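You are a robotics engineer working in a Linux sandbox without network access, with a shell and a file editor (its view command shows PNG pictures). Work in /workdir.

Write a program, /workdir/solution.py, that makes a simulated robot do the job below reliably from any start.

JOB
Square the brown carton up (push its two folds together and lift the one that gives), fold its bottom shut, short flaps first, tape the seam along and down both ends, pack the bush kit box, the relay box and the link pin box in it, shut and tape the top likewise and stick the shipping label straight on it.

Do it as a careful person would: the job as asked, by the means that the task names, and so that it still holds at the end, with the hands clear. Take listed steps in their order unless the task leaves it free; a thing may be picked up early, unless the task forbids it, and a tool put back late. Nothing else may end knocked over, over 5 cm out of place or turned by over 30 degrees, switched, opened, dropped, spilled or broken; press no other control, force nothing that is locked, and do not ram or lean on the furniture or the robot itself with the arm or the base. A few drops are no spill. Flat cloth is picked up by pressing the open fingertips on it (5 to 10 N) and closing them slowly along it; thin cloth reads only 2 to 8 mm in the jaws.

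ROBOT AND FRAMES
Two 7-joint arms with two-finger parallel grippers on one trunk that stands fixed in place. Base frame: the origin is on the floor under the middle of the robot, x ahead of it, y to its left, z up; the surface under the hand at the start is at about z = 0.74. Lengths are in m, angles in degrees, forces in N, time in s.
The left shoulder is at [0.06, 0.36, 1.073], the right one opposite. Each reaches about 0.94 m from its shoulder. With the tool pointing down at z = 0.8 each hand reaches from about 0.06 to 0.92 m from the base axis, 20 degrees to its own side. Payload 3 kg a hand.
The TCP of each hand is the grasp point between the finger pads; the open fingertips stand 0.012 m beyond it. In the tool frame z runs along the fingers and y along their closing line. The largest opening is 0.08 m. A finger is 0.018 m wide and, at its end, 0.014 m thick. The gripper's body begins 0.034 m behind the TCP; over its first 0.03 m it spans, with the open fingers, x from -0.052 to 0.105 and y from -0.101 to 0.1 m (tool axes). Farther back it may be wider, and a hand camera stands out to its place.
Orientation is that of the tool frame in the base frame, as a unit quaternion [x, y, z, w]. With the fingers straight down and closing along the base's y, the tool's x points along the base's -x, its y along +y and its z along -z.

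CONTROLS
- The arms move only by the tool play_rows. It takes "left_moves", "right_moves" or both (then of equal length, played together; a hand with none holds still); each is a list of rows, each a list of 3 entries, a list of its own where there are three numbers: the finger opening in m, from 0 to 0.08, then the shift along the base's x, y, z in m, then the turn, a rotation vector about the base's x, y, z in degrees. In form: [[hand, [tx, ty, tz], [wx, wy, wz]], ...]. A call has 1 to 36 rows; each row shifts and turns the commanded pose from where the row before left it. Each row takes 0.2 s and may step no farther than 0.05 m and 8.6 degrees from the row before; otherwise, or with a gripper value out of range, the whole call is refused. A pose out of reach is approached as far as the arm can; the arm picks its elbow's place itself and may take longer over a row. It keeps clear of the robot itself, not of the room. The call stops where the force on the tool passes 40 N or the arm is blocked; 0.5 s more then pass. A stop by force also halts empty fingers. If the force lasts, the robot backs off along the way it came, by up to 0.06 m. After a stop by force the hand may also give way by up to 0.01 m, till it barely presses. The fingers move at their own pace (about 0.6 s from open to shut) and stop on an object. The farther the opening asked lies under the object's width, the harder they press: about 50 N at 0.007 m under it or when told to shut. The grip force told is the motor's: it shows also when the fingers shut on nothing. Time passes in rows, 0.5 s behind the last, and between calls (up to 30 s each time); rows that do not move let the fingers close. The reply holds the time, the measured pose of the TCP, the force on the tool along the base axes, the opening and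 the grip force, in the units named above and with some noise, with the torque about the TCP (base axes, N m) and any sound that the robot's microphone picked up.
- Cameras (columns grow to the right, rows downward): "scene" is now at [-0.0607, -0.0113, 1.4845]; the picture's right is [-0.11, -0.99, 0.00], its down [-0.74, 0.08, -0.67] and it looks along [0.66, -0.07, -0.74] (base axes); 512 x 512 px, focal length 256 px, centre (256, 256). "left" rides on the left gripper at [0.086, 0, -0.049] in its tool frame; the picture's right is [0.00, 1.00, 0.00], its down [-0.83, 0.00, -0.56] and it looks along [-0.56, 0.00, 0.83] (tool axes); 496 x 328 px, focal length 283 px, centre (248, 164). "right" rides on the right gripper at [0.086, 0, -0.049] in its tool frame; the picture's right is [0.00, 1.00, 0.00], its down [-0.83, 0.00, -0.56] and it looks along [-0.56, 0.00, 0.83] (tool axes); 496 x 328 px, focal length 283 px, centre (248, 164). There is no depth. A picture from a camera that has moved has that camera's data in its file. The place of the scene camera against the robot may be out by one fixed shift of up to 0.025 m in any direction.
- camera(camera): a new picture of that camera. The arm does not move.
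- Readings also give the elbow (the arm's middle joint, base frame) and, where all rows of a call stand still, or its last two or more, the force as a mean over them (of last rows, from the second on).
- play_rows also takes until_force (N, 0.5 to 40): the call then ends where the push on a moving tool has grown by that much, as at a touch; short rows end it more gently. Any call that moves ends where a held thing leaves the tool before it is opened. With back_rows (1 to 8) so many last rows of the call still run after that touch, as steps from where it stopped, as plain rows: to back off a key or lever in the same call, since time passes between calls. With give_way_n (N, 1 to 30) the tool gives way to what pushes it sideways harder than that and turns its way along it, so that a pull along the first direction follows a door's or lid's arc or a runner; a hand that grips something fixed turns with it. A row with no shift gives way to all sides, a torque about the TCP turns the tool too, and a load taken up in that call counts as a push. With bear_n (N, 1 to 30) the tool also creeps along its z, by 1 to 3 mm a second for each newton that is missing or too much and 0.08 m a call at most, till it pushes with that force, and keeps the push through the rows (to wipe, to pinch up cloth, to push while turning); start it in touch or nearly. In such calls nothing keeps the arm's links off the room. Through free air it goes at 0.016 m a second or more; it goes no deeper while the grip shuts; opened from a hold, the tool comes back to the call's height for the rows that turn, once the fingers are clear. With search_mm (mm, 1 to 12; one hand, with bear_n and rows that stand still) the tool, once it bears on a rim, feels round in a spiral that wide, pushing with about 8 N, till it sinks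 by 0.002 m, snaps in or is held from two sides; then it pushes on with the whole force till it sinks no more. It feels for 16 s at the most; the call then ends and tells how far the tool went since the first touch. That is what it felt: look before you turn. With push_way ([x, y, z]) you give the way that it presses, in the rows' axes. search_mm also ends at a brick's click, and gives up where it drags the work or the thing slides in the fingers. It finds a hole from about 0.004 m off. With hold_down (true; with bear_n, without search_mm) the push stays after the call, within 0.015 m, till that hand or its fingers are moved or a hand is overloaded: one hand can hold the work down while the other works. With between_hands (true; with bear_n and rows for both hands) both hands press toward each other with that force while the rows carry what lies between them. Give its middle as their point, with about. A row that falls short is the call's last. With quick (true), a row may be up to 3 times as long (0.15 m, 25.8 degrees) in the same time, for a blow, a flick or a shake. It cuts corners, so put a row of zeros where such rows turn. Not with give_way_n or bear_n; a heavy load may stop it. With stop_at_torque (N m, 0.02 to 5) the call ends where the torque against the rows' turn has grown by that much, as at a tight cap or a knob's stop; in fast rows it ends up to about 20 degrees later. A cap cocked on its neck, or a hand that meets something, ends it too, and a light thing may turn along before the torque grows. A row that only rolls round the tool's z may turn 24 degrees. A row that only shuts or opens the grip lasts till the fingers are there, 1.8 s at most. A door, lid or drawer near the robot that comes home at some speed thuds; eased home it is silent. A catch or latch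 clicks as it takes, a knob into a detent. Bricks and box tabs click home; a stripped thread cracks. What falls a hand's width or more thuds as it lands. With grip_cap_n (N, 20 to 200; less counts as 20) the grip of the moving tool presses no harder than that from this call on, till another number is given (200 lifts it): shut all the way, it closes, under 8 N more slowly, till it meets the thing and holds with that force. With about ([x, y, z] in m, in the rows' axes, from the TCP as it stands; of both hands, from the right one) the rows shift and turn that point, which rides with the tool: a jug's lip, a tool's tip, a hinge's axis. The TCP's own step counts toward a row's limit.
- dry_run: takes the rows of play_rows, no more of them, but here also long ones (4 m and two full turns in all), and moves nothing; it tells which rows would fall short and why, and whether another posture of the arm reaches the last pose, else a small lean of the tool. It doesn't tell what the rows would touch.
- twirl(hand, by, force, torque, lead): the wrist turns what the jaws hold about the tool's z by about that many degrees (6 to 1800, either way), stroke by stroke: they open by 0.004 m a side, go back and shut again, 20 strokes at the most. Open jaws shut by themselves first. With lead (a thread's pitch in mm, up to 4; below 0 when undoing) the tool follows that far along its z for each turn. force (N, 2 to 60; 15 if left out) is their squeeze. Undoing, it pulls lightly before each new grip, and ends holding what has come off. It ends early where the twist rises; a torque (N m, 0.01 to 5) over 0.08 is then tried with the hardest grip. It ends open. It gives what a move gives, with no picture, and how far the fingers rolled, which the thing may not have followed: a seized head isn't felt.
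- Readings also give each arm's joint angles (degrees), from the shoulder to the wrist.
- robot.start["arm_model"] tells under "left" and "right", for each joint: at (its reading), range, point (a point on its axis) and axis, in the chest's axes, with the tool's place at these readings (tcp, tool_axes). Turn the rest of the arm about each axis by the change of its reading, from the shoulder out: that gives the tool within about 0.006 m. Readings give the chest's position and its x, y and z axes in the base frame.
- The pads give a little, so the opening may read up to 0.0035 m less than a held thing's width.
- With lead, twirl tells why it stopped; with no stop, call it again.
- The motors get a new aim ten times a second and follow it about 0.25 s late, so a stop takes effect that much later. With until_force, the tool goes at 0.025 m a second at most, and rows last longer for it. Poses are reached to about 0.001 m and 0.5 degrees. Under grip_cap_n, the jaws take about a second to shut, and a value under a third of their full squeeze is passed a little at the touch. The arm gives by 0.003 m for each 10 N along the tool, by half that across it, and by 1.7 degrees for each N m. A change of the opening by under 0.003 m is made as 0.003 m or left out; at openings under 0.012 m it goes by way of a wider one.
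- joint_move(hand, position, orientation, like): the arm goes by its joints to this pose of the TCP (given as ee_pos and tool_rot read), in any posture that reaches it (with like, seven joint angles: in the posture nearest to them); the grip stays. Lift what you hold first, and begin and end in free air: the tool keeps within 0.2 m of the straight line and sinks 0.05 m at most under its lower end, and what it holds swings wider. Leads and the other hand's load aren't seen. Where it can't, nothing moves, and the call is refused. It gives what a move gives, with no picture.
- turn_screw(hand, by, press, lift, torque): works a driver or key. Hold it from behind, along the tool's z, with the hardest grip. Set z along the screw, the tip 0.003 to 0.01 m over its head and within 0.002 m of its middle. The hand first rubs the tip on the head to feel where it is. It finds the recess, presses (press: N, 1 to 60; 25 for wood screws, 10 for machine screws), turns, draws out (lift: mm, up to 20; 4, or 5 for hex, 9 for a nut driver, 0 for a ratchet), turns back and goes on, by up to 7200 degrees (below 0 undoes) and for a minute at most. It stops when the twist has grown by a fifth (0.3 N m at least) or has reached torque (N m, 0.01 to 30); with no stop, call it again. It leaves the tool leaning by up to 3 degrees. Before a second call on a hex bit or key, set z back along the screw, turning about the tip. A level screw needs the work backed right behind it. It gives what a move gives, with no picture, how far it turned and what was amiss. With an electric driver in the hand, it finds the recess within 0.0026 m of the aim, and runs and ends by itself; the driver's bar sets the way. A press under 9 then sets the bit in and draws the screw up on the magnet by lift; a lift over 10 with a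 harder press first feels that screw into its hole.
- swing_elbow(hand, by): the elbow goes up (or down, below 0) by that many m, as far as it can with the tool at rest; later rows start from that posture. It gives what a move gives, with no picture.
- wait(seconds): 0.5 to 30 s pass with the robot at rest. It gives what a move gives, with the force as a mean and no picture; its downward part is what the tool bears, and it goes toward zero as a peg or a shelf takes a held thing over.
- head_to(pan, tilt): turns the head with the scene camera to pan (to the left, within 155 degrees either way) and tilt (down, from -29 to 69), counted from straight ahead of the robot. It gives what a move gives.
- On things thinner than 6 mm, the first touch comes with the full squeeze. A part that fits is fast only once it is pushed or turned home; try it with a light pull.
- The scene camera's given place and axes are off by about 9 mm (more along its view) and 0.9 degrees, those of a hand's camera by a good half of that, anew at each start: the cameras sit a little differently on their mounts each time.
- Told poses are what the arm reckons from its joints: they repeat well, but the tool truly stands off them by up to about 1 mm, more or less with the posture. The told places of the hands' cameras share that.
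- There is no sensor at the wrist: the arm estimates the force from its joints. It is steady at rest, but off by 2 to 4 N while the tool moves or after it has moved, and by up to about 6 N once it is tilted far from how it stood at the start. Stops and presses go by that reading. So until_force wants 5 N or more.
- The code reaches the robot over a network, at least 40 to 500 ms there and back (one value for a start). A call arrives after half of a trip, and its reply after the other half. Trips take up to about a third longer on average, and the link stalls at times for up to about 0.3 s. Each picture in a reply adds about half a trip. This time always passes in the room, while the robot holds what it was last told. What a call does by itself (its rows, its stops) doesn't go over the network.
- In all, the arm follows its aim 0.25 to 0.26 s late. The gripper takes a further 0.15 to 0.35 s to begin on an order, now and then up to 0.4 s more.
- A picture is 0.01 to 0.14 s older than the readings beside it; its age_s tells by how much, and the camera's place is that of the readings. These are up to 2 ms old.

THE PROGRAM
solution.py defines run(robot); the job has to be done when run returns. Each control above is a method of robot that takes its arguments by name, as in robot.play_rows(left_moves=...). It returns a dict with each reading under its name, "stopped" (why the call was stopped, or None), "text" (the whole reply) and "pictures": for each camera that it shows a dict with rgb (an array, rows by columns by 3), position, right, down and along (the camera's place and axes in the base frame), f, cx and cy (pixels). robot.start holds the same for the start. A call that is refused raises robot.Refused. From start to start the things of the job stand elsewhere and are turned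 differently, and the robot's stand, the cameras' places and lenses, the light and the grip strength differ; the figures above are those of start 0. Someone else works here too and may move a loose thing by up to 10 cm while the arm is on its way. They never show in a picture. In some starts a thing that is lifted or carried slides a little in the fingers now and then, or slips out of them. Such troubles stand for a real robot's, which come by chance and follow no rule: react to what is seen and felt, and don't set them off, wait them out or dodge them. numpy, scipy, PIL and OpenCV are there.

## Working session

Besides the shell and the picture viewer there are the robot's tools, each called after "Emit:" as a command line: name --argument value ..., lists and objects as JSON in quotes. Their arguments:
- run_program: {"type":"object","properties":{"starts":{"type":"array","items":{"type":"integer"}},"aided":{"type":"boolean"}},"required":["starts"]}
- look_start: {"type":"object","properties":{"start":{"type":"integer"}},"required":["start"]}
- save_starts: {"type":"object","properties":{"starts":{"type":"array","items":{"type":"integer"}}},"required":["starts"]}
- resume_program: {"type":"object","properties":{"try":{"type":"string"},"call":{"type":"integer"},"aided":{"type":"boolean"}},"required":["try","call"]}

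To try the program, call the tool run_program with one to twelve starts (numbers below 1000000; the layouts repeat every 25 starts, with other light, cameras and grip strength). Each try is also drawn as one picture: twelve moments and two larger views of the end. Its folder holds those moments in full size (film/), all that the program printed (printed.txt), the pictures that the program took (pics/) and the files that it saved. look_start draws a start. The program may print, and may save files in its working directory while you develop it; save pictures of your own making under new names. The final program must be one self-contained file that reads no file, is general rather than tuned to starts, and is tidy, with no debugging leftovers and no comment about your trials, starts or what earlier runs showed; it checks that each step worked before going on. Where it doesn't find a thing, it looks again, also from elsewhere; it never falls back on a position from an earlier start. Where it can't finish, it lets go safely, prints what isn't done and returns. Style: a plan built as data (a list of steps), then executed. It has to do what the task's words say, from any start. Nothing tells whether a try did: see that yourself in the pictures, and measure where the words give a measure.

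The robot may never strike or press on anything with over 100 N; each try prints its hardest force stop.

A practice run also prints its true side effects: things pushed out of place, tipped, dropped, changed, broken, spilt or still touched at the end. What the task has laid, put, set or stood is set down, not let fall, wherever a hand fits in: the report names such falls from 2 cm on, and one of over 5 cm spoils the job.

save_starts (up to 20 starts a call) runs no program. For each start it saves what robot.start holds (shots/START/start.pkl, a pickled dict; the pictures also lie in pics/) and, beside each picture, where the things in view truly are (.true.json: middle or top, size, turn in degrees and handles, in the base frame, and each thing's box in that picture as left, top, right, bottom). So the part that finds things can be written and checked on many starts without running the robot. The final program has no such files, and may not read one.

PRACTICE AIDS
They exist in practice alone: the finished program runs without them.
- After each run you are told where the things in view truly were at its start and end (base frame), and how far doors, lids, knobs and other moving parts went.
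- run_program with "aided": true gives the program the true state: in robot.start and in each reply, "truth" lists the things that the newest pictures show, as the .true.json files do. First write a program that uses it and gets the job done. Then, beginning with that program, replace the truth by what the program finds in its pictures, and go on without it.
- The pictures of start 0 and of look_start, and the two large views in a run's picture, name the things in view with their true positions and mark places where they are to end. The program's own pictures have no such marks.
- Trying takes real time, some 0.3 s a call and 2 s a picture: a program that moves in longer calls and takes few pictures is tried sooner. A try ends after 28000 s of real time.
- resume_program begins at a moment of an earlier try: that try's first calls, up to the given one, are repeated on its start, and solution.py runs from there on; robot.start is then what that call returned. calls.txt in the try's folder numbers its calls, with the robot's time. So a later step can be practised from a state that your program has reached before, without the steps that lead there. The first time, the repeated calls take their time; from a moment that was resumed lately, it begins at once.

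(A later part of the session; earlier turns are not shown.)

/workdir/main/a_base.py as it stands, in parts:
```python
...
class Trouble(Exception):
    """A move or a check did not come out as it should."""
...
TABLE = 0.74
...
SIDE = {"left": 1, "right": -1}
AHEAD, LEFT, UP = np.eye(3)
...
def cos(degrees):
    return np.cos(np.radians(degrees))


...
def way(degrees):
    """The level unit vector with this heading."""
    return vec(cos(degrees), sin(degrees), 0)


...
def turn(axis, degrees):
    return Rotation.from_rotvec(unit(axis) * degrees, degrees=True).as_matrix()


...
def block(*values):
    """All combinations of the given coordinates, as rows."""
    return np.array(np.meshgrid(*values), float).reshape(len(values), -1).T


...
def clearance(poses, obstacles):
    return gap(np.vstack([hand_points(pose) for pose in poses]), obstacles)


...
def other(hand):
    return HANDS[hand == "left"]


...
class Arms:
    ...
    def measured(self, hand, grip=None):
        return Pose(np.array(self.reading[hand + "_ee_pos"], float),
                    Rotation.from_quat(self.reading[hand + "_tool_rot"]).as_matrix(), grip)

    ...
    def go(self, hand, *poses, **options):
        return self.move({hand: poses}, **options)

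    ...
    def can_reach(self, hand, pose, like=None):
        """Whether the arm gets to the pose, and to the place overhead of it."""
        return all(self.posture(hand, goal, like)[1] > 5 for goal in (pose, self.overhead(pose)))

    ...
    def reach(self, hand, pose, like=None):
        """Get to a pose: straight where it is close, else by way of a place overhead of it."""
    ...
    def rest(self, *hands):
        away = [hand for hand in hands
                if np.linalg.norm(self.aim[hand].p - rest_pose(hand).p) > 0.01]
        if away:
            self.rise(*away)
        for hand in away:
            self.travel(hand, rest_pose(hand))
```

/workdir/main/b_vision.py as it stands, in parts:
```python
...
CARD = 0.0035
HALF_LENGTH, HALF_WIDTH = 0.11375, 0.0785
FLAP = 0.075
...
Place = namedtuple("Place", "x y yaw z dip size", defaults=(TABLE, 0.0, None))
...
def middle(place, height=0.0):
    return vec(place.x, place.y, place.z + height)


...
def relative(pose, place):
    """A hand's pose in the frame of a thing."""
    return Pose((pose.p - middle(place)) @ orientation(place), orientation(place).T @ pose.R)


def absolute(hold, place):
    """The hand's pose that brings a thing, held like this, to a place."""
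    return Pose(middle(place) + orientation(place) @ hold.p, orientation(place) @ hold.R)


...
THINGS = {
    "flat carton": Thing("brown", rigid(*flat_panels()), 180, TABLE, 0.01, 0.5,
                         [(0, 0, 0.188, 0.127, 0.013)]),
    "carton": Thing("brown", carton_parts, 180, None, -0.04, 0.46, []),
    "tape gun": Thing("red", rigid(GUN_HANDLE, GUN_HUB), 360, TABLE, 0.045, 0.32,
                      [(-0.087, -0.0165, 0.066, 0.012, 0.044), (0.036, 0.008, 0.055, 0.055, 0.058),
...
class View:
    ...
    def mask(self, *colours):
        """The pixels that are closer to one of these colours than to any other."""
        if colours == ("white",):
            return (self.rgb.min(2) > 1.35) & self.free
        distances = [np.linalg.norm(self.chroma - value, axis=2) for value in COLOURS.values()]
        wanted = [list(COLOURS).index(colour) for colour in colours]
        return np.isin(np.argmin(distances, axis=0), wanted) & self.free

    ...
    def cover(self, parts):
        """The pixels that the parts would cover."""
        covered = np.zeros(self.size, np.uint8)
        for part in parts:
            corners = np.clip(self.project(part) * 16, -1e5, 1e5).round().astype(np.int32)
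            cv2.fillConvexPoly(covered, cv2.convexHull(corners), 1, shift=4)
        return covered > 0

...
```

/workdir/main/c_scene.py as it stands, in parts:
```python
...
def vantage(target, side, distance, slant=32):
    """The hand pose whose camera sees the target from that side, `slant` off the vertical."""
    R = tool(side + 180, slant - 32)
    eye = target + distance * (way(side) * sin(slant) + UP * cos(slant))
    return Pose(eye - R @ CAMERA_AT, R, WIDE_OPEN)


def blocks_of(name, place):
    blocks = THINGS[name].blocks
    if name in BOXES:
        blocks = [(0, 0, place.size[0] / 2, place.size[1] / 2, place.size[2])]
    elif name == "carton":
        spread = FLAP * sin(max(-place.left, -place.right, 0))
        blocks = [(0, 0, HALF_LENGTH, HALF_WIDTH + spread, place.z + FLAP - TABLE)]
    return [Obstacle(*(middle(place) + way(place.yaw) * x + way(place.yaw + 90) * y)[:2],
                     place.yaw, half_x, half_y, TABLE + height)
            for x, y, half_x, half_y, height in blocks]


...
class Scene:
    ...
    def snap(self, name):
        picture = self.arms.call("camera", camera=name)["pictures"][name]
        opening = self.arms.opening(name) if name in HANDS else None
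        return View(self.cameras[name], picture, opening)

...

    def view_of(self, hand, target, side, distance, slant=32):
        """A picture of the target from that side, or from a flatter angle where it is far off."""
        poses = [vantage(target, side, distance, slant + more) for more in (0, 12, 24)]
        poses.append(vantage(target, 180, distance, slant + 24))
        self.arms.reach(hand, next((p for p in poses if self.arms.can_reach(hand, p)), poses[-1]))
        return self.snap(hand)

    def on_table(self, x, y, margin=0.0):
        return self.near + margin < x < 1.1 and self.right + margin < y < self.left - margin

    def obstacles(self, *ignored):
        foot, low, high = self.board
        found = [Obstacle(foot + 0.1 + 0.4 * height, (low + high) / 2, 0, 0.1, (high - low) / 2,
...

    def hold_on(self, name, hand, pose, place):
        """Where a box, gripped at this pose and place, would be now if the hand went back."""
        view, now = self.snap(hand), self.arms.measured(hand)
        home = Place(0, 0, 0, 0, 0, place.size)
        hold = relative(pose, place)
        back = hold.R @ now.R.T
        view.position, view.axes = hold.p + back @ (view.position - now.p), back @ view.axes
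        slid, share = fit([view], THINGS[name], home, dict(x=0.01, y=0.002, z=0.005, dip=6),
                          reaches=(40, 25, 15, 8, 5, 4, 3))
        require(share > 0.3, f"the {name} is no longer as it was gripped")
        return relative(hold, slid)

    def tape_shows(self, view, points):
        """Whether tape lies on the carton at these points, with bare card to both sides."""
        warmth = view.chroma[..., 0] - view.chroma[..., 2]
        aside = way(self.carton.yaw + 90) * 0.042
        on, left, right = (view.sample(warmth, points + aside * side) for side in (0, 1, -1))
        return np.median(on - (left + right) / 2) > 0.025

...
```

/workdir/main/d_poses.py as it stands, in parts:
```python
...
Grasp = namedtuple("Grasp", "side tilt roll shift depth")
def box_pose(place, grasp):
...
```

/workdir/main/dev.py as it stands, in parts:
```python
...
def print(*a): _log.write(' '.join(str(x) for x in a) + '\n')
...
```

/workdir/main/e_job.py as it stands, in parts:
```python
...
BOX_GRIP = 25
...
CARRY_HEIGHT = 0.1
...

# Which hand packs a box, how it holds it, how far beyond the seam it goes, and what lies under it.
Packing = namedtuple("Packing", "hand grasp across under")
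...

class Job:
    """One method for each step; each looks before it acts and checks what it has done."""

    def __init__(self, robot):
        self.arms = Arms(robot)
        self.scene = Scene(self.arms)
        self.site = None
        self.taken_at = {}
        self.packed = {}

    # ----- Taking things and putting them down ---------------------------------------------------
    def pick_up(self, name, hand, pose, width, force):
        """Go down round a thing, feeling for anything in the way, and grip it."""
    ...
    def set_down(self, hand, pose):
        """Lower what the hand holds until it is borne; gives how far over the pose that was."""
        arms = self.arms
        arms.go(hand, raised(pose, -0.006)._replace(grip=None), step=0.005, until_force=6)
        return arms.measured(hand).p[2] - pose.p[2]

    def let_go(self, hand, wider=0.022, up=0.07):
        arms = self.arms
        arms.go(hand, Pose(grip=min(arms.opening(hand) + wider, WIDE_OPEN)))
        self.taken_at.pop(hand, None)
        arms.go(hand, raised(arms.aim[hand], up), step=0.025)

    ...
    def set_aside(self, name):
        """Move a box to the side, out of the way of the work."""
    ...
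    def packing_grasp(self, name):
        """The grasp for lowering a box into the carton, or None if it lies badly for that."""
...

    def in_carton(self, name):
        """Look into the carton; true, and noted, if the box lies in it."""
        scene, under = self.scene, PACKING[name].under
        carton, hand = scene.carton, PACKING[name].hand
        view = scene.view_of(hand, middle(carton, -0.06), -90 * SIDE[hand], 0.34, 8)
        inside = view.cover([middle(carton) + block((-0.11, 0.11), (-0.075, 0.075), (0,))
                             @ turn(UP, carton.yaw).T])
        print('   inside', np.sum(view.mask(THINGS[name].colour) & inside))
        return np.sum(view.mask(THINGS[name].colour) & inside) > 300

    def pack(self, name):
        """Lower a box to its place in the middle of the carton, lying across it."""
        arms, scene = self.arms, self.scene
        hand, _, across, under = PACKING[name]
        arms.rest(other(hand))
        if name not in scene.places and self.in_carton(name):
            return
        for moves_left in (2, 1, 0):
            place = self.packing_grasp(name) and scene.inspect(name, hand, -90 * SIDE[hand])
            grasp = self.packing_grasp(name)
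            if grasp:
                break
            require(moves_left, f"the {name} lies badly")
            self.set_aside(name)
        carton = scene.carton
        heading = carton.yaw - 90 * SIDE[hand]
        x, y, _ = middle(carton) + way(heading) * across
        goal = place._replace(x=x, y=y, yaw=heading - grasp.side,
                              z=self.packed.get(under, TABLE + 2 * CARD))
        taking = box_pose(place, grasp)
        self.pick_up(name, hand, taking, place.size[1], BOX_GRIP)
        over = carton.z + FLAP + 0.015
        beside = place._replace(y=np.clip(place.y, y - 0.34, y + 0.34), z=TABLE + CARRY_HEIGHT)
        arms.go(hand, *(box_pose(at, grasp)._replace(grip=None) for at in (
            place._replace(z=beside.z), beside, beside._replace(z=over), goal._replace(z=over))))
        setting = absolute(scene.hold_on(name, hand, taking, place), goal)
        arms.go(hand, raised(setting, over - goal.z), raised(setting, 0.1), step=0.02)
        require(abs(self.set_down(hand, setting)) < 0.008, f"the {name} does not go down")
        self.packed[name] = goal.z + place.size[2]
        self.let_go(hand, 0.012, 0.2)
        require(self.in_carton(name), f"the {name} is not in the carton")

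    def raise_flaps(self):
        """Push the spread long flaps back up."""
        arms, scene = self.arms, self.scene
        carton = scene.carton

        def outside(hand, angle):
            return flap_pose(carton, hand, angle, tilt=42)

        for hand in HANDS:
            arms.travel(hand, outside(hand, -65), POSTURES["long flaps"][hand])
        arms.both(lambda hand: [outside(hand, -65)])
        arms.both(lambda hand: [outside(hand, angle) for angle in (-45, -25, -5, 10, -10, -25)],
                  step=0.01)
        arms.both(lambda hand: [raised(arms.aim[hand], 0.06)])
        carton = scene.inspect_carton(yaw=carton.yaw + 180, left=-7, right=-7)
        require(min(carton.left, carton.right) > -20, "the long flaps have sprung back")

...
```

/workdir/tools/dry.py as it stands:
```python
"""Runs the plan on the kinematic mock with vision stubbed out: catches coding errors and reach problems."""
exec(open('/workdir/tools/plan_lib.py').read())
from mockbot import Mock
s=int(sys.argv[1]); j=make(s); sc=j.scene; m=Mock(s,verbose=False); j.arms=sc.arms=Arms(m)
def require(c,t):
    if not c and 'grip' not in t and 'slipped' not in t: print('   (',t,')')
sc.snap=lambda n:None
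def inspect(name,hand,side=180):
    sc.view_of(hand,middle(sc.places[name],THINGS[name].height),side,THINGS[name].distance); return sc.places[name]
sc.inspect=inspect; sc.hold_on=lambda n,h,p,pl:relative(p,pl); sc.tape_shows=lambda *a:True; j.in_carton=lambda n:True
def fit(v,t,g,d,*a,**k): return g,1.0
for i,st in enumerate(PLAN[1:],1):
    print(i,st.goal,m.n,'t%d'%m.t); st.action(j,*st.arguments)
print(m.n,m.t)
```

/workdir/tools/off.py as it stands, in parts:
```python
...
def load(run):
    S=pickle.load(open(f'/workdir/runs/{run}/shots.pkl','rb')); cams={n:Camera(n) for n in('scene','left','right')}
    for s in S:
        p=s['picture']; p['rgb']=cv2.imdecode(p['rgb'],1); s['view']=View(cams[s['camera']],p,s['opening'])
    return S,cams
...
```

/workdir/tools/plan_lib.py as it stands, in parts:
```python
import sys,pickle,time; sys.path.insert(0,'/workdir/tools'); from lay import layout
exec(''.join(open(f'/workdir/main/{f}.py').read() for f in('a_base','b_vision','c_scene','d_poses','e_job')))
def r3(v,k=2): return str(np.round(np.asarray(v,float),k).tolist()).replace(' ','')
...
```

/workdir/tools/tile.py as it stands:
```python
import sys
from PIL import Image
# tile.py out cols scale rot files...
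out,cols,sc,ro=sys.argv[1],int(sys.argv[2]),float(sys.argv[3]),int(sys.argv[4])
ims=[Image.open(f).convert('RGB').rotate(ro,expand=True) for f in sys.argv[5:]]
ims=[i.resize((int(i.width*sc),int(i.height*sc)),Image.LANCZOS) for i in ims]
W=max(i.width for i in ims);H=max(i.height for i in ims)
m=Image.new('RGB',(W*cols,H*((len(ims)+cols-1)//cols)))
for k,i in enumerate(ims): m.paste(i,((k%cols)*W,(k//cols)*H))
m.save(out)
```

```bash
cd /workdir; W=150 tools/L 110
```

```text
/workdir/runs/066_start4/
[12] pack the relay box #302 t609 real 0
   fit relay box [0.659,0.586] -90.1 q1.00 err -1.3 0.8 -0.1
   held relay box [1.3,-0.6,-4.3] [0.0,-2.4] q0.94
   inside 69
   TROUBLE #317 the relay box is not in the carton @ pack:1608,require:19
Could not pack the relay box: the relay box is not in the carton
   fit carton [0.6603,0.0396] 1.0 z0.844 [1,-46,-47,4] q0.72 | true [0.66,0.039,0.748] 0 b:90,90,89,89 t:-46,-45,0,0 w90
[12] pack the relay box #325 t657 real 41
   inside 75
   #337 STOP stopped in row 5 (left hand): the force on the tool passed its limit at 48 N (the readings [1,1,2] [1,-2,-1]
   TROUBLE #337 stopped in row 5 (left hand): the force on the tool passed its limit at 48 N (the readings are from after the stop); the commanded pos
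Could not pack the relay box: stopped in row 5 (left hand): the force on the tool passed its limit at 48 N (the readings are from after the stop); the
   fit carton [0.6533,0.0419] 2.1 z0.844 [1,-46,-47,3] q0.70 | true [0.654,0.041,0.748] 1 b:90,90,89,89 t:-46,-45,-1,0 w90
[12] pack the relay box #347 t698 real 71
   inside 123
   #359 STOP stopped in row 5 (left hand): the force on the tool passed its limit at 46 N (the readings [1,2,4] [0,0,-1]
   TROUBLE #359 stopped in row 5 (left hand): the force on the tool passed its limit at 46 N (the readings are from after the stop); the commanded pos
end #359 t724 real 91
```

```bash
cd /workdir; ls runs/066_start4/pics/*.png | xargs -n1 basename | tr '\n' ' '; python tools/tile.py view/a.png 3 0.8 0 $(ls runs/066_start4/pics/*.png | sed -n '2,3p;6,9p')
```

```text
353_right.png 357_left.png 362_left.png 369_left.png 374_left.png 377_right.png 381_left.png 384_scene.png 386_left.png 396_left.png 399_right.png 404_left.png 407_scene.png 409_left.png 
```

View /workdir/view/a.png

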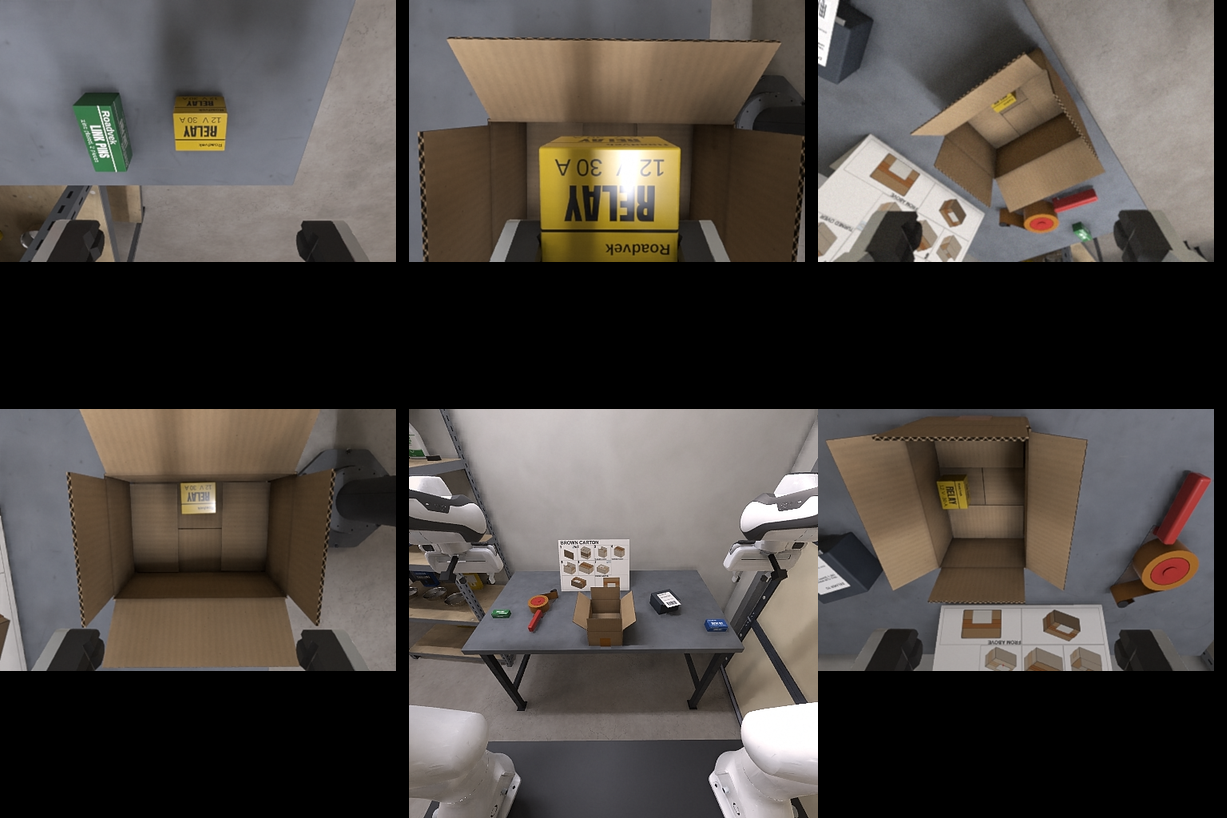

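```bash
cd /workdir; cat > tools/ed.py <<'EOF'
def sub(f, a, b, n=1):
    f='/workdir/main/'+f+'.py'; s=open(f).read(); assert s.count(a)==n, (f,a,s.count(a)); open(f,'w').write(s.replace(a,b))
def between(f, a, b, new):
    f='/workdir/main/'+f+'.py'; s=open(f).read(); i=s.index(a); j=s.index(b,i) if b else len(s); open(f,'w').write(s[:i]+new+s[j:])
EOF
python - <<'EOF'
exec(open('tools/ed.py').read())
sub('c_scene','''        blocks = [(0, 0, HALF_LENGTH, HALF_WIDTH + spread, place.z + FLAP - TABLE)]
''','''        upright = FLAP * cos(np.clip(min(place.left, place.right, place.short), 0, 85))
        blocks = [(0, 0, HALF_LENGTH, HALF_WIDTH + spread, place.z + upright - TABLE)]
''')
between('c_scene','    def view_of','    def on_table','''    def view_of(self, hand, target, side, distance, slant=32):
        """A picture of the target, from as near to the given place as the hand can safely get."""
        obstacles = self.obstacles()
        for farther in (0, 0.06, 0.12, 0.2):
            for heading, more in ((side, 0), (side, 12), (side, 24), (180, 0), (180, 24)):
                pose = vantage(target, heading, distance + farther, slant + more)
                if clearance([pose], obstacles) > 0.012 and self.arms.can_reach(hand, pose):
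                    self.arms.reach(hand, pose)
                    return self.snap(hand)
        raise Trouble(f"the {hand} hand finds no place to look from")

''')
between('c_scene','    def hold_on','    def tape_shows','''    def in_fingers(self, name, hand, hold, size):
        """Where a held box seems to be, counted from where it would be with this hold on it."""
        view, now = self.snap(hand), self.arms.measured(hand)
        back = hold.R @ now.R.T
        view.position, view.axes = hold.p + back @ (view.position - now.p), back @ view.axes
        place, share = fit([view], THINGS[name], Place(0, 0, 0, 0, 0, size),
                           dict(x=0.01, y=0.002, z=0.005, dip=6), reaches=(40, 25, 15, 8, 5, 4, 3))
        require(share > 0.3, f"the {name} does not sit in the fingers as it should")
        return place

    def in_carton(self, name, hand):
        """Whether a box is to be seen in the open carton, from either of two sides."""
        carton = self.carton
        floor = block((-0.11, 0.11), (-0.075, 0.075), (-0.09, -0.03)) @ turn(UP, carton.yaw).T
        for side in (180, 90 * SIDE[hand]):
            view = self.view_of(hand, middle(carton, -0.06), side, 0.36, 22)
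            seen = view.mask(THINGS[name].colour) & view.cover([middle(carton) + floor])
            print('   inside', seen.sum())
            if seen.sum() > 200:
                return True
        return False

''')
between('e_job','# Which hand packs','\n\nclass Job','''# Which hand packs a box, how it holds it and how far beyond the seam it goes. The first two lie
# end to end across the carton, and the third lies on top.
Packing = namedtuple("Packing", "hand grasp across")
PACKING = {"relay box": Packing("left", Grasp(0, 30, 0, -0.018, 0.013), 0.0495),
           "bush kit box": Packing("right", Grasp(0, 30, 0, -0.002, 0.013), 0.026),
           "link pin box": Packing("left", Grasp(0, 0, 0, 0, 0.013), -0.02)}
''')
sub('e_job','        self.packed = {}\n','')
between('e_job','    def in_carton','    def raise_flaps','''    def pack(self, name):
        """Lower a box to its place in the middle of the carton, lying across it."""
        arms, scene = self.arms, self.scene
        hand, _, across = PACKING[name]
        arms.rest(other(hand))
        if name not in scene.places and scene.in_carton(name, hand):
            return
        for moves_left in (2, 1, 0):
            if self.packing_grasp(name):
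                scene.inspect(name, hand, -90 * SIDE[hand])
            grasp = self.packing_grasp(name)
            if grasp:
                break
            require(moves_left, f"the {name} lies badly")
            self.set_aside(name)
        carton, place = scene.carton, scene.places[name]
        heading = carton.yaw - 90 * SIDE[hand]
        x, y, _ = middle(carton) + way(heading) * across
        goal = place._replace(x=x, y=y, yaw=heading - grasp.side, z=TABLE + 2 * CARD)
        hold = relative(box_pose(place, grasp), place)
        self.pick_up(name, hand, box_pose(place, grasp), place.size[1], BOX_GRIP)
        gripped = scene.in_fingers(name, hand, hold, place.size)
        over = carton.z + FLAP + 0.015
        beside = place._replace(y=np.clip(place.y, y - 0.34, y + 0.34), z=TABLE + CARRY_HEIGHT)
        arms.go(hand, *(absolute(hold, at) for at in (
            place._replace(z=beside.z), beside, beside._replace(z=over), goal._replace(z=over))))
        hold = absolute(relative(hold, scene.in_fingers(name, hand, hold, place.size)), gripped)
        arms.go(hand, *(absolute(hold, goal._replace(z=z)) for z in (over, carton.z + 0.005)),
                step=0.02)
        top = goal.z + self.set_down(hand, absolute(hold, goal)) + place.size[2]
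        require(top < carton.z - 0.008, f"the {name} does not go down")
        print('   top', top)
        self.let_go(hand, 0.012, 0.2)
        require(scene.in_carton(name, hand), f"the {name} is not in the carton")

''')
s=open('tools/dry.py').read()
s=s.replace("sc.hold_on=lambda n,h,p,pl:relative(p,pl)","sc.in_fingers=lambda n,h,p,z:Place(0,0,0,0,0,z)").replace("j.in_carton=lambda n:True","sc.in_carton=lambda n,h:sc.view_of(h,middle(sc.carton,-.06),180,.36,22) or True")
open('tools/dry.py','w').write(s)
EOF
python tools/dry.py 4 2>&1 | tail -2;  tools/B from=064:12 last=21 v=21 tries=3
```

```text
22 draw the hands clear 402 t949
404 954.8000000000396
resume 064_start4 call 302 | calls.txt: 325 663.3 s play_rows
```

Emit:
resume_program --try "064_start4" --call 302 --aided true

```text
start 4: the program ran to its end; ended at 905 s after 137 calls; force stops 0; side effects: none; picture: runs/067_start4/film.png
truly, at the start (base frame, m): brown carton middle [0.74, 0.127, 0.742], turned -90.0 degrees; bush kit box middle [0.668, -0.238, 0.758], turned -120.0 degrees; brown carton inside top [0.695, 0.127, 0.818], turned -90.0 degrees; relay box middle [0.574, 0.24, 0.758], turned 89.0 degrees; link pin box middle [0.898, 0.127, 0.755], turned 98.0 degrees; shipping label middle [0.8, -0.292, 0.815], turned -70.0 degrees; brown carton right bottom flap middle [0.656, -0.058, 0.744], turned to -0.0 degrees (shut 90.0, open 0.0); label feeder middle [0.824, -0.284, 0.777], turned -70.0 degrees; brown carton back bottom flap middle [0.652, -0.023, 0.751], turned to 0.0 degrees (shut 90.0, open 0.0); brown carton right wall middle [0.741, -0.058, 0.744], turned to 2.0 degrees (shut 90.0, open 0.0); brown carton back wall middle [0.741, -0.022, 0.751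], turned to 178.0 degrees (shut 90.0, open 0.0); brown carton left bottom flap middle [0.655, 0.162, 0.748], turned to 0.0 degrees (shut 90.0, open 0.0); brown carton right top flap middle [0.826, -0.057, 0.744], turned to -0.0 degrees (shut 90.0, open 0.0); brown carton front bottom flap middle [0.651, 0.127, 0.742], turned to 0.0 degrees (shut 90.0, open 0.0); brown carton back top flap middle [0.829, -0.022, 0.751], turned to 0.0 degrees (shut 90.0, open 0.0); brown carton left wall middle [0.739, 0.163, 0.748], turned to 2.0 degrees (shut 90.0, open 0.0)
truly, at the end (base frame, m): brown carton middle [0.755, 0.041, 0.792], turned -90.0 degrees; link pin box middle [0.698, 0.042, 0.795], turned 1.0 degrees; shipping label middle [0.8, -0.292, 0.815], turned -70.0 degrees; brown carton back top flap middle [0.609, 0.043, 0.88], turned to 11.8 degrees (shut 90.0, open 0.0); brown carton right top flap middle [0.679, -0.033, 0.85], turned to 73.5 degrees (shut 90.0, open 0.0); brown carton left top flap middle [0.678, 0.116, 0.846], turned to 79.9 degrees (shut 90.0, open 0.0); brown carton front top flap middle [0.761, 0.041, 0.881], turned to -8.1 degrees (shut 90.0, open 0.0); brown carton left wall middle [0.678, 0.154, 0.792], turned to 90.6 degrees (shut 90.0, open 0.0); brown carton right wall middle [0.679, -0.07, 0.792], turned to 90.6 degrees (shut 90.0, open 0.0); brown carton back wall middle [0.602, 0.043, 0.792], turned to 89.4 degrees (shut 90.0, open 0.0); brown carton left bottom flap middle [0.678, 0.116, 0.745], turned to 89.7 degrees (shut 90.0, open 0.0); brown carton right bottom flap middle [0.679, -0.032, 0.745], turned to 89.7 degrees (shut 90.0, open 0.0)
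truly, parts that move: brown carton right bottom flap turns from 90 (shut) to 0 (open) degrees: -0 at the start, -0 to 89.9 on the way, 89.7 at the end; brown carton back bottom flap turns from 90 (shut) to 0 (open) degrees: 0 at the start, 0 to 90.2 on the way, 90.1 at the end; brown carton right wall turns from 90 (shut) to 0 (open) degrees: 2 at the start, 2 to 90.7 on the way, 90.6 at the end; brown carton back wall turns from 90 (shut) to 0 (open) degrees: 178 at the start, 89.3 to 178 on the way, 89.4 at the end; brown carton left bottom flap turns from 90 (shut) to 0 (open) degrees: 0 at the start, 0 to 89.9 on the way, 89.7 at the end; brown carton right top flap turns from 90 (shut) to 0 (open) degrees: -0 at the start, -0.2 to 91.2 on the way, 73.5 at the end; brown carton front bottom flap turns from 90 (shut) to 0 (open) degrees: 0 at the start, 0 to 90.2 on the way, 90.1 at the end; brown carton back top flap turns from 90 (shut) to 0 (open) degrees: 0 at the start, -48.3 to 42.9 on the way, 11.8 at the end
```

```bash
cd /workdir; W=150 tools/L 110
```

```text
/workdir/runs/067_start4/
[12] pack the relay box #302 t609 real 0
   fit relay box [0.659,0.586] -90.0 q1.00 err -1.4 0.6 -0.0
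   held relay box [-0.4,-0.1,-4.3] [0.0,-2.1] q1.00
   held relay box [0.2,-0.2,-3.9] [0.0,-2.3] q0.97
   top 0.7826787008013786
   inside 1522
[13] pack the bush kit box #320 t647 real 33
   fit bush kit box [0.66,-0.51] -89.5 q0.98 err 0.2 -0.7 0.5
   held bush kit box [0.4,0.1,-5.2] [0.0,-1.2] q0.80
   held bush kit box [-0.9,0.4,-6.3] [0.0,0.3] q0.98
   top 0.7791282316448438
   inside 1629
[14] pack the link pin box #338 t689 real 71
   fit link pin box [0.76,0.601] -90.1 q0.99 err -1.2 1.5 -0.1
   held link pin box [-2.8,0.1,-5.7] [0.0,-1.3] q0.94
   held link pin box [-2.6,-0.2,-6.5] [0.0,-1.9] q0.93
   top 0.8090270551247424
   inside 1341
[15] raise the top flaps #356 t727 real 105
   fit carton [0.6622,0.044] 181.6 z0.844 [1,-11,-4,3] q0.79 | true [0.662,0.044,0.748] 1 b:90,90,89,89 t:-7,-14,0,0 w90
[16] turn the carton's ends to the hands #368 t752 real 123
   fit carton [0.6599,0.0401] 90.1 z0.844 [1,-16,-5,3] q0.83 | true [0.659,0.039,0.748] -90 b:90,90,89,89 t:-7,-14,0,0 w90
[17] fold the short top flaps #383 t778 real 148
   fit carton [0.6672,0.0403] 90.3 z0.844 [0,4,-4,101] q0.66 | true [0.666,0.039,0.748] -90 b:90,90,89,89 t:-8,6,72,59 w90
   TROUBLE #397 the short flaps have sprung back @ fold_short_flaps:1427,require:19
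Could not fold the short top flaps: the short flaps have sprung back
   fit carton [0.6674,0.04] 90.2 z0.844 [0,4,-4,123] q0.71 | true [0.666,0.039,0.748] -90 b:90,90,89,89 t:-8,6,72,59 w90
[16] turn the carton's ends to the hands #405 t828 real 192
[17] fold the short top flaps #405 t828 real 192
   fit carton [0.6748,0.0411] 90.5 z0.844 [0,6,-4,101] q0.66 | true [0.666,0.039,0.748] -90 b:90,90,89,89 t:-8,8,76,68 w90
   TROUBLE #418 the short flaps have sprung back @ fold_short_flaps:1427,require:19
Could not fold the short top flaps: the short flaps have sprung back
   fit carton [0.6749,0.0411] 90.5 z0.844 [0,6,-4,118] q0.70 | true [0.666,0.039,0.748] -90 b:90,90,89,89 t:-8,8,76,68 w90
[16] turn the carton's ends to the hands #426 t872 real 230
[17] fold the short top flaps #426 t872 real 230
   fit carton [0.6801,0.0426] 90.3 z0.844 [0,9,-4,106] q0.68 | true [0.666,0.039,0.748] -90 b:90,90,89,89 t:-8,11,79,73 w90
   TROUBLE #439 the short flaps have sprung back @ fold_short_flaps:1427,require:19
end #439 t904 real 257
```

```bash
cd /workdir; tools/B from=067:17 last=17 t=17 tries=1
```

```text
resume 067_start4 call 383 | calls.txt: 439 904.6 s camera
```

Emit:
resume_program --try "067_start4" --call 383 --aided true

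```text
start 4: the program ran to its end; ended at 786 s after 9 calls; force stops 1, the hardest at 50 N; side effects: parcel left top is still touched; parcel back top is still touched; parcel front top is still touched; picture: runs/068_start4/film.png
truly, at the start (base frame, m): brown carton middle [0.74, 0.127, 0.742], turned -90.0 degrees; bush kit box middle [0.668, -0.238, 0.758], turned -120.0 degrees; brown carton inside top [0.695, 0.127, 0.818], turned -90.0 degrees; relay box middle [0.574, 0.24, 0.758], turned 89.0 degrees; link pin box middle [0.898, 0.127, 0.755], turned 98.0 degrees; shipping label middle [0.8, -0.292, 0.815], turned -70.0 degrees; brown carton right bottom flap middle [0.656, -0.058, 0.744], turned to -0.0 degrees (shut 90.0, open 0.0); label feeder middle [0.824, -0.284, 0.777], turned -70.0 degrees; brown carton back bottom flap middle [0.652, -0.023, 0.751], turned to 0.0 degrees (shut 90.0, open 0.0); brown carton right wall middle [0.741, -0.058, 0.744], turned to 2.0 degrees (shut 90.0, open 0.0); brown carton back wall middle [0.741, -0.022, 0.751], turned to 178.0 degrees (shut 90.0, open 0.0); brown carton left bottom flap middle [0.655, 0.162, 0.748], turned to 0.0 degrees (shut 90.0, open 0.0); brown carton right top flap middle [0.826, -0.057, 0.744], turned to -0.0 degrees (shut 90.0, open 0.0); brown carton front bottom flap middle [0.651, 0.127, 0.742], turned to 0.0 degrees (shut 90.0, open 0.0); brown carton back top flap middle [0.829, -0.022, 0.751], turned to 0.0 degrees (shut 90.0, open 0.0); brown carton left wall middle [0.739, 0.163, 0.748], turned to 2.0 degrees (shut 90.0, open 0.0)
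truly, at the end (base frame, m): brown carton middle [0.662, 0.105, 0.792], turned 1.0 degrees; bush kit box middle [0.66, -0.273, 0.758], turned -90.0 degrees; brown carton inside top [0.663, 0.028, 0.748], turned 1.0 degrees; link pin box middle [0.759, 0.599, 0.755], turned 91.0 degrees; shipping label middle [0.8, -0.292, 0.815], turned -70.0 degrees; brown carton back top flap middle [0.662, -0.037, 0.879], turned to 18.2 degrees (shut 90.0, open 0.0); brown carton front top flap middle [0.662, 0.143, 0.847], turned to -84.1 degrees (shut 90.0, open 0.0); brown carton left top flap middle [0.55, 0.027, 0.877], turned to -1.3 degrees (shut 90.0, open 0.0); brown carton back wall middle [0.662, -0.048, 0.792], turned to 89.4 degrees (shut 90.0, open 0.0); brown carton left wall middle [0.55, 0.027, 0.792], turned to 90.7 degrees (shut 90.0, open 0.0); brown carton left bottom flap middle [0.589, 0.027, 0.746], turned to 89.8 degrees (shut 90.0, open 0.0); brown carton front bottom flap middle [0.663, 0.067, 0.742], turned to 90.2 degrees (shut 90.0, open 0.0); brown carton back bottom flap middle [0.662, -0.01, 0.742], turned to 90.1 degrees (shut 90.0, open 0.0); brown carton right top flap middle [0.775, 0.03, 0.877], turned to -1.4 degrees (shut 90.0, open 0.0); brown carton right wall middle [0.774, 0.029, 0.792], turned to 90.7 degrees (shut 90.0, open 0.0); brown carton right bottom flap middle [0.736, 0.03, 0.746], turned to 89.8 degrees (shut 90.0, open 0.0)
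truly, parts that move: brown carton right bottom flap turns from 90 (shut) to 0 (open) degrees: -0 at the start, -0 to 89.9 on the way, 89.8 at the end; brown carton back bottom flap turns from 90 (shut) to 0 (open) degrees: 0 at the start, 0 to 90.2 on the way, 90.1 at the end; brown carton right wall turns from 90 (shut) to 0 (open) degrees: 2 at the start, 2 to 90.7 on the way, 90.7 at the end; brown carton back wall turns from 90 (shut) to 0 (open) degrees: 178 at the start, 89.3 to 178 on the way, 89.4 at the end; brown carton left bottom flap turns from 90 (shut) to 0 (open) degrees: 0 at the start, 0 to 89.9 on the way, 89.8 at the end; brown carton right top flap turns from 90 (shut) to 0 (open) degrees: -0 at the start, -1.9 to -0 on the way, -1.4 at the end; brown carton front bottom flap turns from 90 (shut) to 0 (open) degrees: 0 at the start, 0 to 90.2 on the way, 90.2 at the end; brown carton back top flap turns from 90 (shut) to 0 (open) degrees: 0 at the start, -72.5 to 18.5 on the way, 18.2 at the end
```

```bash
cd /workdir; W=150 tools/L 30; python - <<'EOF'
import cv2,numpy as np,glob
f=sorted(glob.glob('runs/068_start4/pics/*scene.png'))
ims=[cv2.resize(cv2.imread(x)[215:335,170:330],None,fx=2.2,fy=2.2,interpolation=cv2.INTER_CUBIC) for x in f[-10:-2]]
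ims+=[ims[0]*0]*(-len(ims)%4)
cv2.imwrite('view/a.png',np.vstack([np.hstack(ims[i:i+4]) for i in range(0,len(ims),4)]))
EOF
```

```text
/workdir/runs/068_start4/
[17] fold the short top flaps #383 t770 real 0
   #389 l[1,3,1] r[-2,0,1] [0.663,0.042,0.748] 1 b:90,90,89,89 t:-56,-5,0,-1 w90
   #391 l[1,7,3] r[-2,-2,8] [0.663,0.027,0.748] 0 b:90,90,89,89 t:-70,18,-2,-1 w90
   #392 STOP stopped in row 4 (right hand): the force on the tool passed its limit at 50 N (the reading [0,1,1] [-1,-1,8]
   TROUBLE #392 stopped in row 4 (right hand): the force on the tool passed its limit at 50 N (the readings are from after the stop); the commanded po
end #392 t785 real 15Traceback (most recent call last):
  File "<stdin>", line 4, in <module>
IndexError: list index out of range
```

View /workdir/view/a.png

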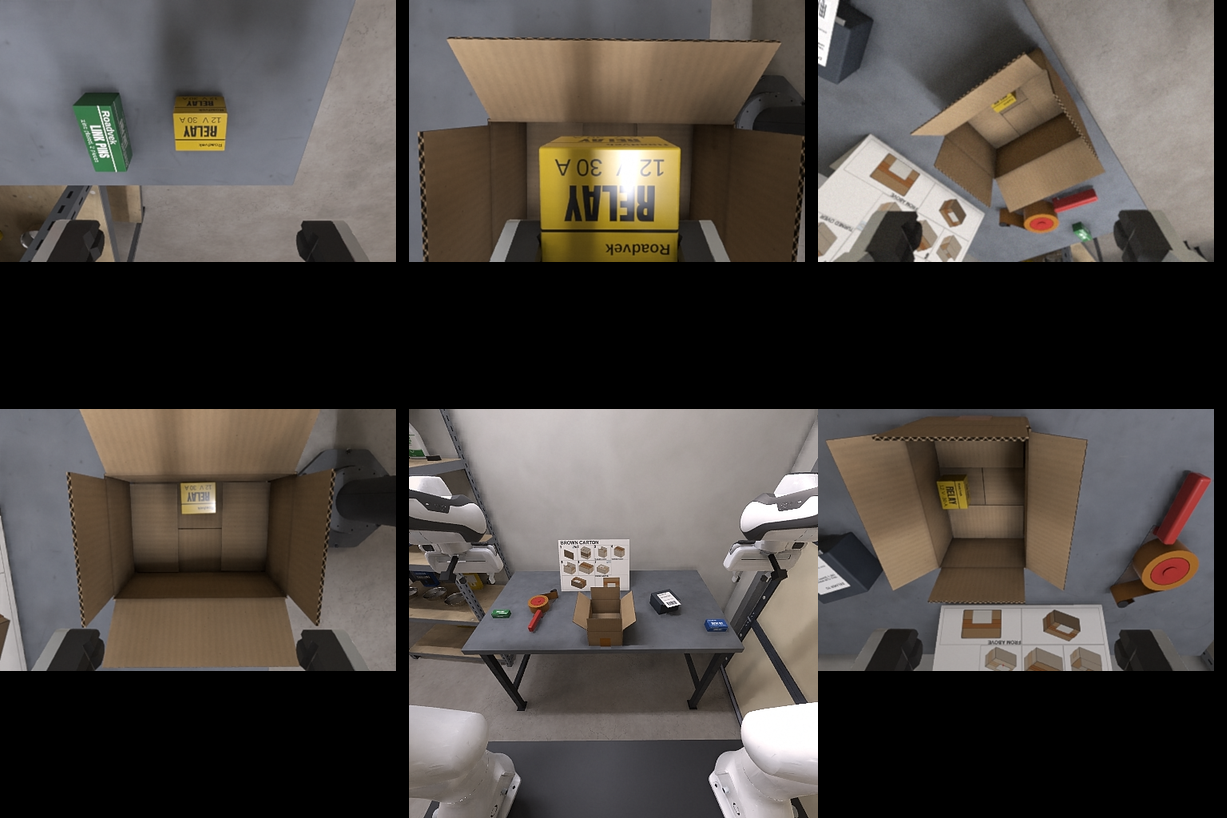

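```bash
cd /workdir; ls runs/067_start4/film | tr '\n' ' '; sed -n '383,397p' runs/067_start4/calls.txt | tr '\n' ';'; python - <<'EOF'
import sys,pickle,cv2,numpy as np
S=pickle.load(open('runs/067_start4/shots.pkl','rb'))
sel=[s for s in S if 375<s['n']<398]; print([(s['n'],s['camera']) for s in sel])
ims=[cv2.resize(cv2.imdecode(s['picture']['rgb'],1)[40:290,100:400,::-1],None,fx=1.15,fy=1.15,interpolation=cv2.INTER_CUBIC) for s in sel]
cv2.imwrite('view/a.png',np.hstack(ims))
EOF
```

```text
00_609s.png 01_641s.png 02_641s.png 03_679s.png 04_717s.png 05_755s.png 06_755s.png 07_799s.png 08_847s.png 09_893s.png 10_893s.png 11_905s.png 383 778.9 s camera;384 781.9 s joint_move;385 785.4 s joint_move;386 787.9 s play_rows;387 791.1 s play_rows;388 799.1 s play_rows;389 801.8 s play_rows;390 803.6 s play_rows;391 805.6 s play_rows;392 808.4 s joint_move;393 810.0 s play_rows;394 810.3 s camera;395 813.4 s joint_move;396 815.0 s play_rows;397 815.4 s camera;[(380, 'left'), (383, 'right'), (394, 'left'), (397, 'right')]
```

View /workdir/view/a.png

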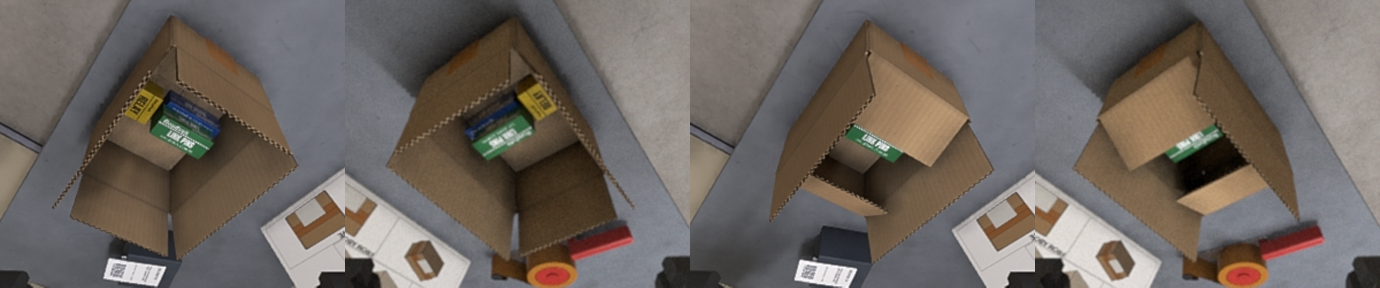

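```bash
cd /workdir; tools/B from=064:12 last=17 t=17 v=17 tries=1
```

```text
resume 064_start4 call 302 | calls.txt: 325 663.3 s play_rows
```

Emit:
resume_program --try "064_start4" --call 302 --aided true

```text
start 4: the program ran to its end; ended at 822 s after 116 calls; force stops 0; side effects: none; picture: runs/069_start4/film.png
truly, at the start (base frame, m): brown carton middle [0.74, 0.127, 0.742], turned -90.0 degrees; bush kit box middle [0.668, -0.238, 0.758], turned -120.0 degrees; brown carton inside top [0.695, 0.127, 0.818], turned -90.0 degrees; relay box middle [0.574, 0.24, 0.758], turned 89.0 degrees; link pin box middle [0.898, 0.127, 0.755], turned 98.0 degrees; shipping label middle [0.8, -0.292, 0.815], turned -70.0 degrees; brown carton right bottom flap middle [0.656, -0.058, 0.744], turned to -0.0 degrees (shut 90.0, open 0.0); label feeder middle [0.824, -0.284, 0.777], turned -70.0 degrees; brown carton back bottom flap middle [0.652, -0.023, 0.751], turned to 0.0 degrees (shut 90.0, open 0.0); brown carton right wall middle [0.741, -0.058, 0.744], turned to 2.0 degrees (shut 90.0, open 0.0); brown carton back wall middle [0.741, -0.022, 0.751], turned to 178.0 degrees (shut 90.0, open 0.0); brown carton left bottom flap middle [0.655, 0.162, 0.748], turned to 0.0 degrees (shut 90.0, open 0.0); brown carton right top flap middle [0.826, -0.057, 0.744], turned to -0.0 degrees (shut 90.0, open 0.0); brown carton front bottom flap middle [0.651, 0.127, 0.742], turned to 0.0 degrees (shut 90.0, open 0.0); brown carton back top flap middle [0.829, -0.022, 0.751], turned to 0.0 degrees (shut 90.0, open 0.0); brown carton left wall middle [0.739, 0.163, 0.748], turned to 2.0 degrees (shut 90.0, open 0.0)
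truly, at the end (base frame, m): brown carton middle [0.745, 0.037, 0.792], turned -89.0 degrees; link pin box middle [0.687, 0.037, 0.795], turned 1.0 degrees; shipping label middle [0.8, -0.292, 0.815], turned -70.0 degrees; brown carton back top flap middle [0.597, 0.038, 0.881], turned to 8.5 degrees (shut 90.0, open 0.0); brown carton right top flap middle [0.669, -0.039, 0.854], turned to 67.1 degrees (shut 90.0, open 0.0); brown carton left top flap middle [0.667, 0.112, 0.848], turned to 76.4 degrees (shut 90.0, open 0.0); brown carton front top flap middle [0.753, 0.037, 0.88], turned to -12.5 degrees (shut 90.0, open 0.0); brown carton left wall middle [0.667, 0.149, 0.792], turned to 90.6 degrees (shut 90.0, open 0.0); brown carton right wall middle [0.669, -0.074, 0.792], turned to 90.6 degrees (shut 90.0, open 0.0); brown carton back wall middle [0.591, 0.038, 0.792], turned to 89.4 degrees (shut 90.0, open 0.0); brown carton left bottom flap middle [0.667, 0.111, 0.745], turned to 89.7 degrees (shut 90.0, open 0.0); brown carton right bottom flap middle [0.669, -0.036, 0.745], turned to 89.7 degrees (shut 90.0, open 0.0)
truly, parts that move: brown carton right bottom flap turns from 90 (shut) to 0 (open) degrees: -0 at the start, -0 to 89.9 on the way, 89.7 at the end; brown carton back bottom flap turns from 90 (shut) to 0 (open) degrees: 0 at the start, 0 to 90.2 on the way, 90.1 at the end; brown carton right wall turns from 90 (shut) to 0 (open) degrees: 2 at the start, 2 to 90.7 on the way, 90.6 at the end; brown carton back wall turns from 90 (shut) to 0 (open) degrees: 178 at the start, 89.3 to 178 on the way, 89.4 at the end; brown carton left bottom flap turns from 90 (shut) to 0 (open) degrees: 0 at the start, 0 to 89.9 on the way, 89.7 at the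 end; brown carton right top flap turns from 90 (shut) to 0 (open) degrees: -0 at the start, -0.5 to 91.8 on the way, 67.1 at the end; brown carton front bottom flap turns from 90 (shut) to 0 (open) degrees: 0 at the start, 0 to 90.2 on the way, 90.2 at the end; brown carton back top flap turns from 90 (shut) to 0 (open) degrees: 0 at the start, -46.9 to 67.3 on the way, 8.5 at the end
```

```bash
cd /workdir; W=200 tools/L 42 | sed 's/ g0/ g/g; s/b:90,90,89,89//'
```

```text
/workdir/runs/069_start4/
   inside 1347
[15] raise the top flaps #356 t722 real 113
   fit carton [0.663,0.0396] 181.4 z0.844 [1,-7,-8,3] q0.84 | true [0.663,0.039,0.748] 1  t:-12,-9,0,0 w90
[16] turn the carton's ends to the hands #368 t748 real 133
   fit carton [0.6606,0.0387] 90.4 z0.844 [0,7,-9,3] q0.73 | true [0.659,0.038,0.748] -90  t:-12,-9,0,0 w90
[17] fold the short top flaps #383 t773 real 162
   #384 join l [0.602,0.208,1.133] F[-1,0,-2] g.080 q[-2,4,-3,120,76,85,-93]
   #385 join r [0.604,-0.131,1.133] F[-1,2,0] g.080 q[5,5,0,119,80,78,-91]
   #386 play l [0.601,0.208,1.0] F[1,0,-1] g.080 q[3,17,-7,122,79,83,-108] r [0.604,-0.131,0.999] F[-1,1,1] g.080 q[5,17,0,121,84,76,-106]
   #387 play l [0.602,0.173,0.924] F[1,1,-2] g.080 q[5,26,-4,121,84,79,-114] r [0.603,-0.096,0.924] F[0,1,3] g.080 q[7,27,3,119,88,72,-113]
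   #388 play l [0.603,0.139,0.919] F[1,7,0] g.080 q[7,26,-2,121,87,75,-114] r [0.604,-0.062,0.918] F[0,-6,1] g.080 q[9,28,5,118,91,68,-113]
   #389 l[1,7,0] r[0,-6,1] [0.66,0.038,0.748] -90  t:-12,-9,19,19 w90
   #390 play l [0.602,0.123,0.904] F[0,2,6] g.080 q[8,29,-1,120,88,74,-117] r [0.604,-0.046,0.904] F[-1,1,9] g.080 q[11,31,4,116,93,68,-115]
   #391 l[0,2,6] r[-1,1,9] [0.66,0.038,0.748] -90  t:-12,-9,48,47 w90
   #392 play l [0.602,0.121,0.877] F[2,-1,6] g.080 q[7,32,-1,118,89,75,-119] r [0.604,-0.042,0.877] F[0,6,7] g.080 q[11,35,4,114,93,68,-118]
   #393 l[2,-1,6] r[0,6,7] [0.66,0.038,0.748] -90  t:-12,-7,90,88 w90
   #394 play l [0.608,0.121,0.88] F[-2,-1,6] g.074 q[7,33,-1,117,88,74,-110] r [0.609,-0.042,0.879] F[0,5,6] g.074 q[11,35,4,113,93,68,-109]
   #395 l[-2,-1,6] r[0,5,6] [0.66,0.037,0.748] -90  t:-12,3,92,91 w90
   #396 play l [0.618,0.122,0.88] F[-1,-1,7] g.059 q[7,34,-1,115,88,74,-99] r [0.619,-0.043,0.88] F[-3,1,9] g.059 q[11,36,4,111,92,68,-97]
   #397 l[-1,-1,7] r[-3,1,9] [0.66,0.037,0.748] -90  t:-12,22,91,91 w90
   #398 play l [0.627,0.122,0.877] F[-4,1,8] g.042 q[7,35,-1,113,88,74,-88] r [0.628,-0.045,0.877] F[-4,2,10] g.042 q[10,37,4,109,92,68,-87]
   #399 l[-4,1,8] r[-4,2,10] [0.66,0.037,0.748] -90  t:-12,39,90,90 w90
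   #400 play l [0.634,0.123,0.871] F[-3,-1,9] g.024 q[8,37,-3,111,88,75,-78] r [0.635,-0.046,0.87] F[-3,4,8] g.024 q[10,39,4,108,91,68,-77]
   #401 l[-3,-1,9] r[-3,4,8] [0.66,0.037,0.748] -90  t:-12,56,89,88 w90
   #402 play l [0.638,0.125,0.866] F[-3,-1,8] g.013 q[8,38,-3,110,88,75,-72] r [0.639,-0.047,0.866] F[-4,4,9] g.013 q[10,40,4,106,90,68,-70]
   #403 l[-3,-1,8] r[-4,4,9] [0.66,0.038,0.748] -90  t:-12,67,88,88 w90
   #404 play l [0.63,0.123,0.876] F[1,1,5] g.037 q[8,36,-2,112,88,75,-85] r [0.631,-0.045,0.876] F[-2,1,9] g.038 q[10,38,5,109,91,68,-83]
   #405 l[1,1,5] r[-2,1,9] [0.662,0.038,0.748] -90  t:-12,43,90,89 w90
   #406 play l [0.619,0.121,0.88] F[3,0,6] g.059 q[8,34,-2,115,89,74,-99] r [0.62,-0.044,0.88] F[1,2,8] g.060 q[11,36,4,111,92,68,-97]
   #407 l[3,0,6] r[1,2,8] [0.666,0.038,0.748] -90  t:-12,21,91,91 w90
   #408 play l [0.618,0.124,0.884] F[1,0,-2] g.049 q[8,33,-2,116,88,74,-108] r [0.619,-0.048,0.885] F[-2,1,0] g.048 q[11,35,4,112,92,68,-106]
   #409 l[1,0,-2] r[-2,1,0] [0.667,0.037,0.748] -90  t:-12,16,82,78 w90
   #410 play l [0.618,0.209,0.885] F[1,0,-2] g.049 q[2,33,-5,116,81,81,-109] r [0.62,-0.132,0.885] F[-2,2,2] g.048 q[5,33,0,115,86,75,-108]
   #411 l[1,0,-2] r[-2,2,2] [0.668,0.037,0.748] -89  t:-12,8,76,67 w90
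   #412 play l [0.618,0.209,1.127] F[1,0,-2] g.049 q[1,7,-5,117,76,85,-85] r [0.62,-0.132,1.127] F[-1,0,-1] g.048 q[4,8,1,116,80,78,-83]
   #413 join l [0.556,0.186,1.133] F[0,1,-1] g.049 q[12,-8,7,119,4,66,-38]
   #414 play l [0.556,0.187,1.133] F[0,2,-1] g.080 q[12,-8,7,119,4,66,-38]
   #416 join r [0.557,-0.109,1.133] F[0,1,0] g.048 q[16,-3,9,113,3,66,-30]
   #417 play r [0.557,-0.11,1.133] F[0,1,0] g.080 q[16,-3,9,113,3,66,-30]
   fit carton [0.6696,0.038] 90.7 z0.844 [0,6,-8,105] q0.70 | true [0.668,0.037,0.748] -89  t:-12,8,76,67 w90
   TROUBLE #418 the short flaps have sprung back @ fold_short_flaps:1427,require:19
end #418 t821 real 228
```

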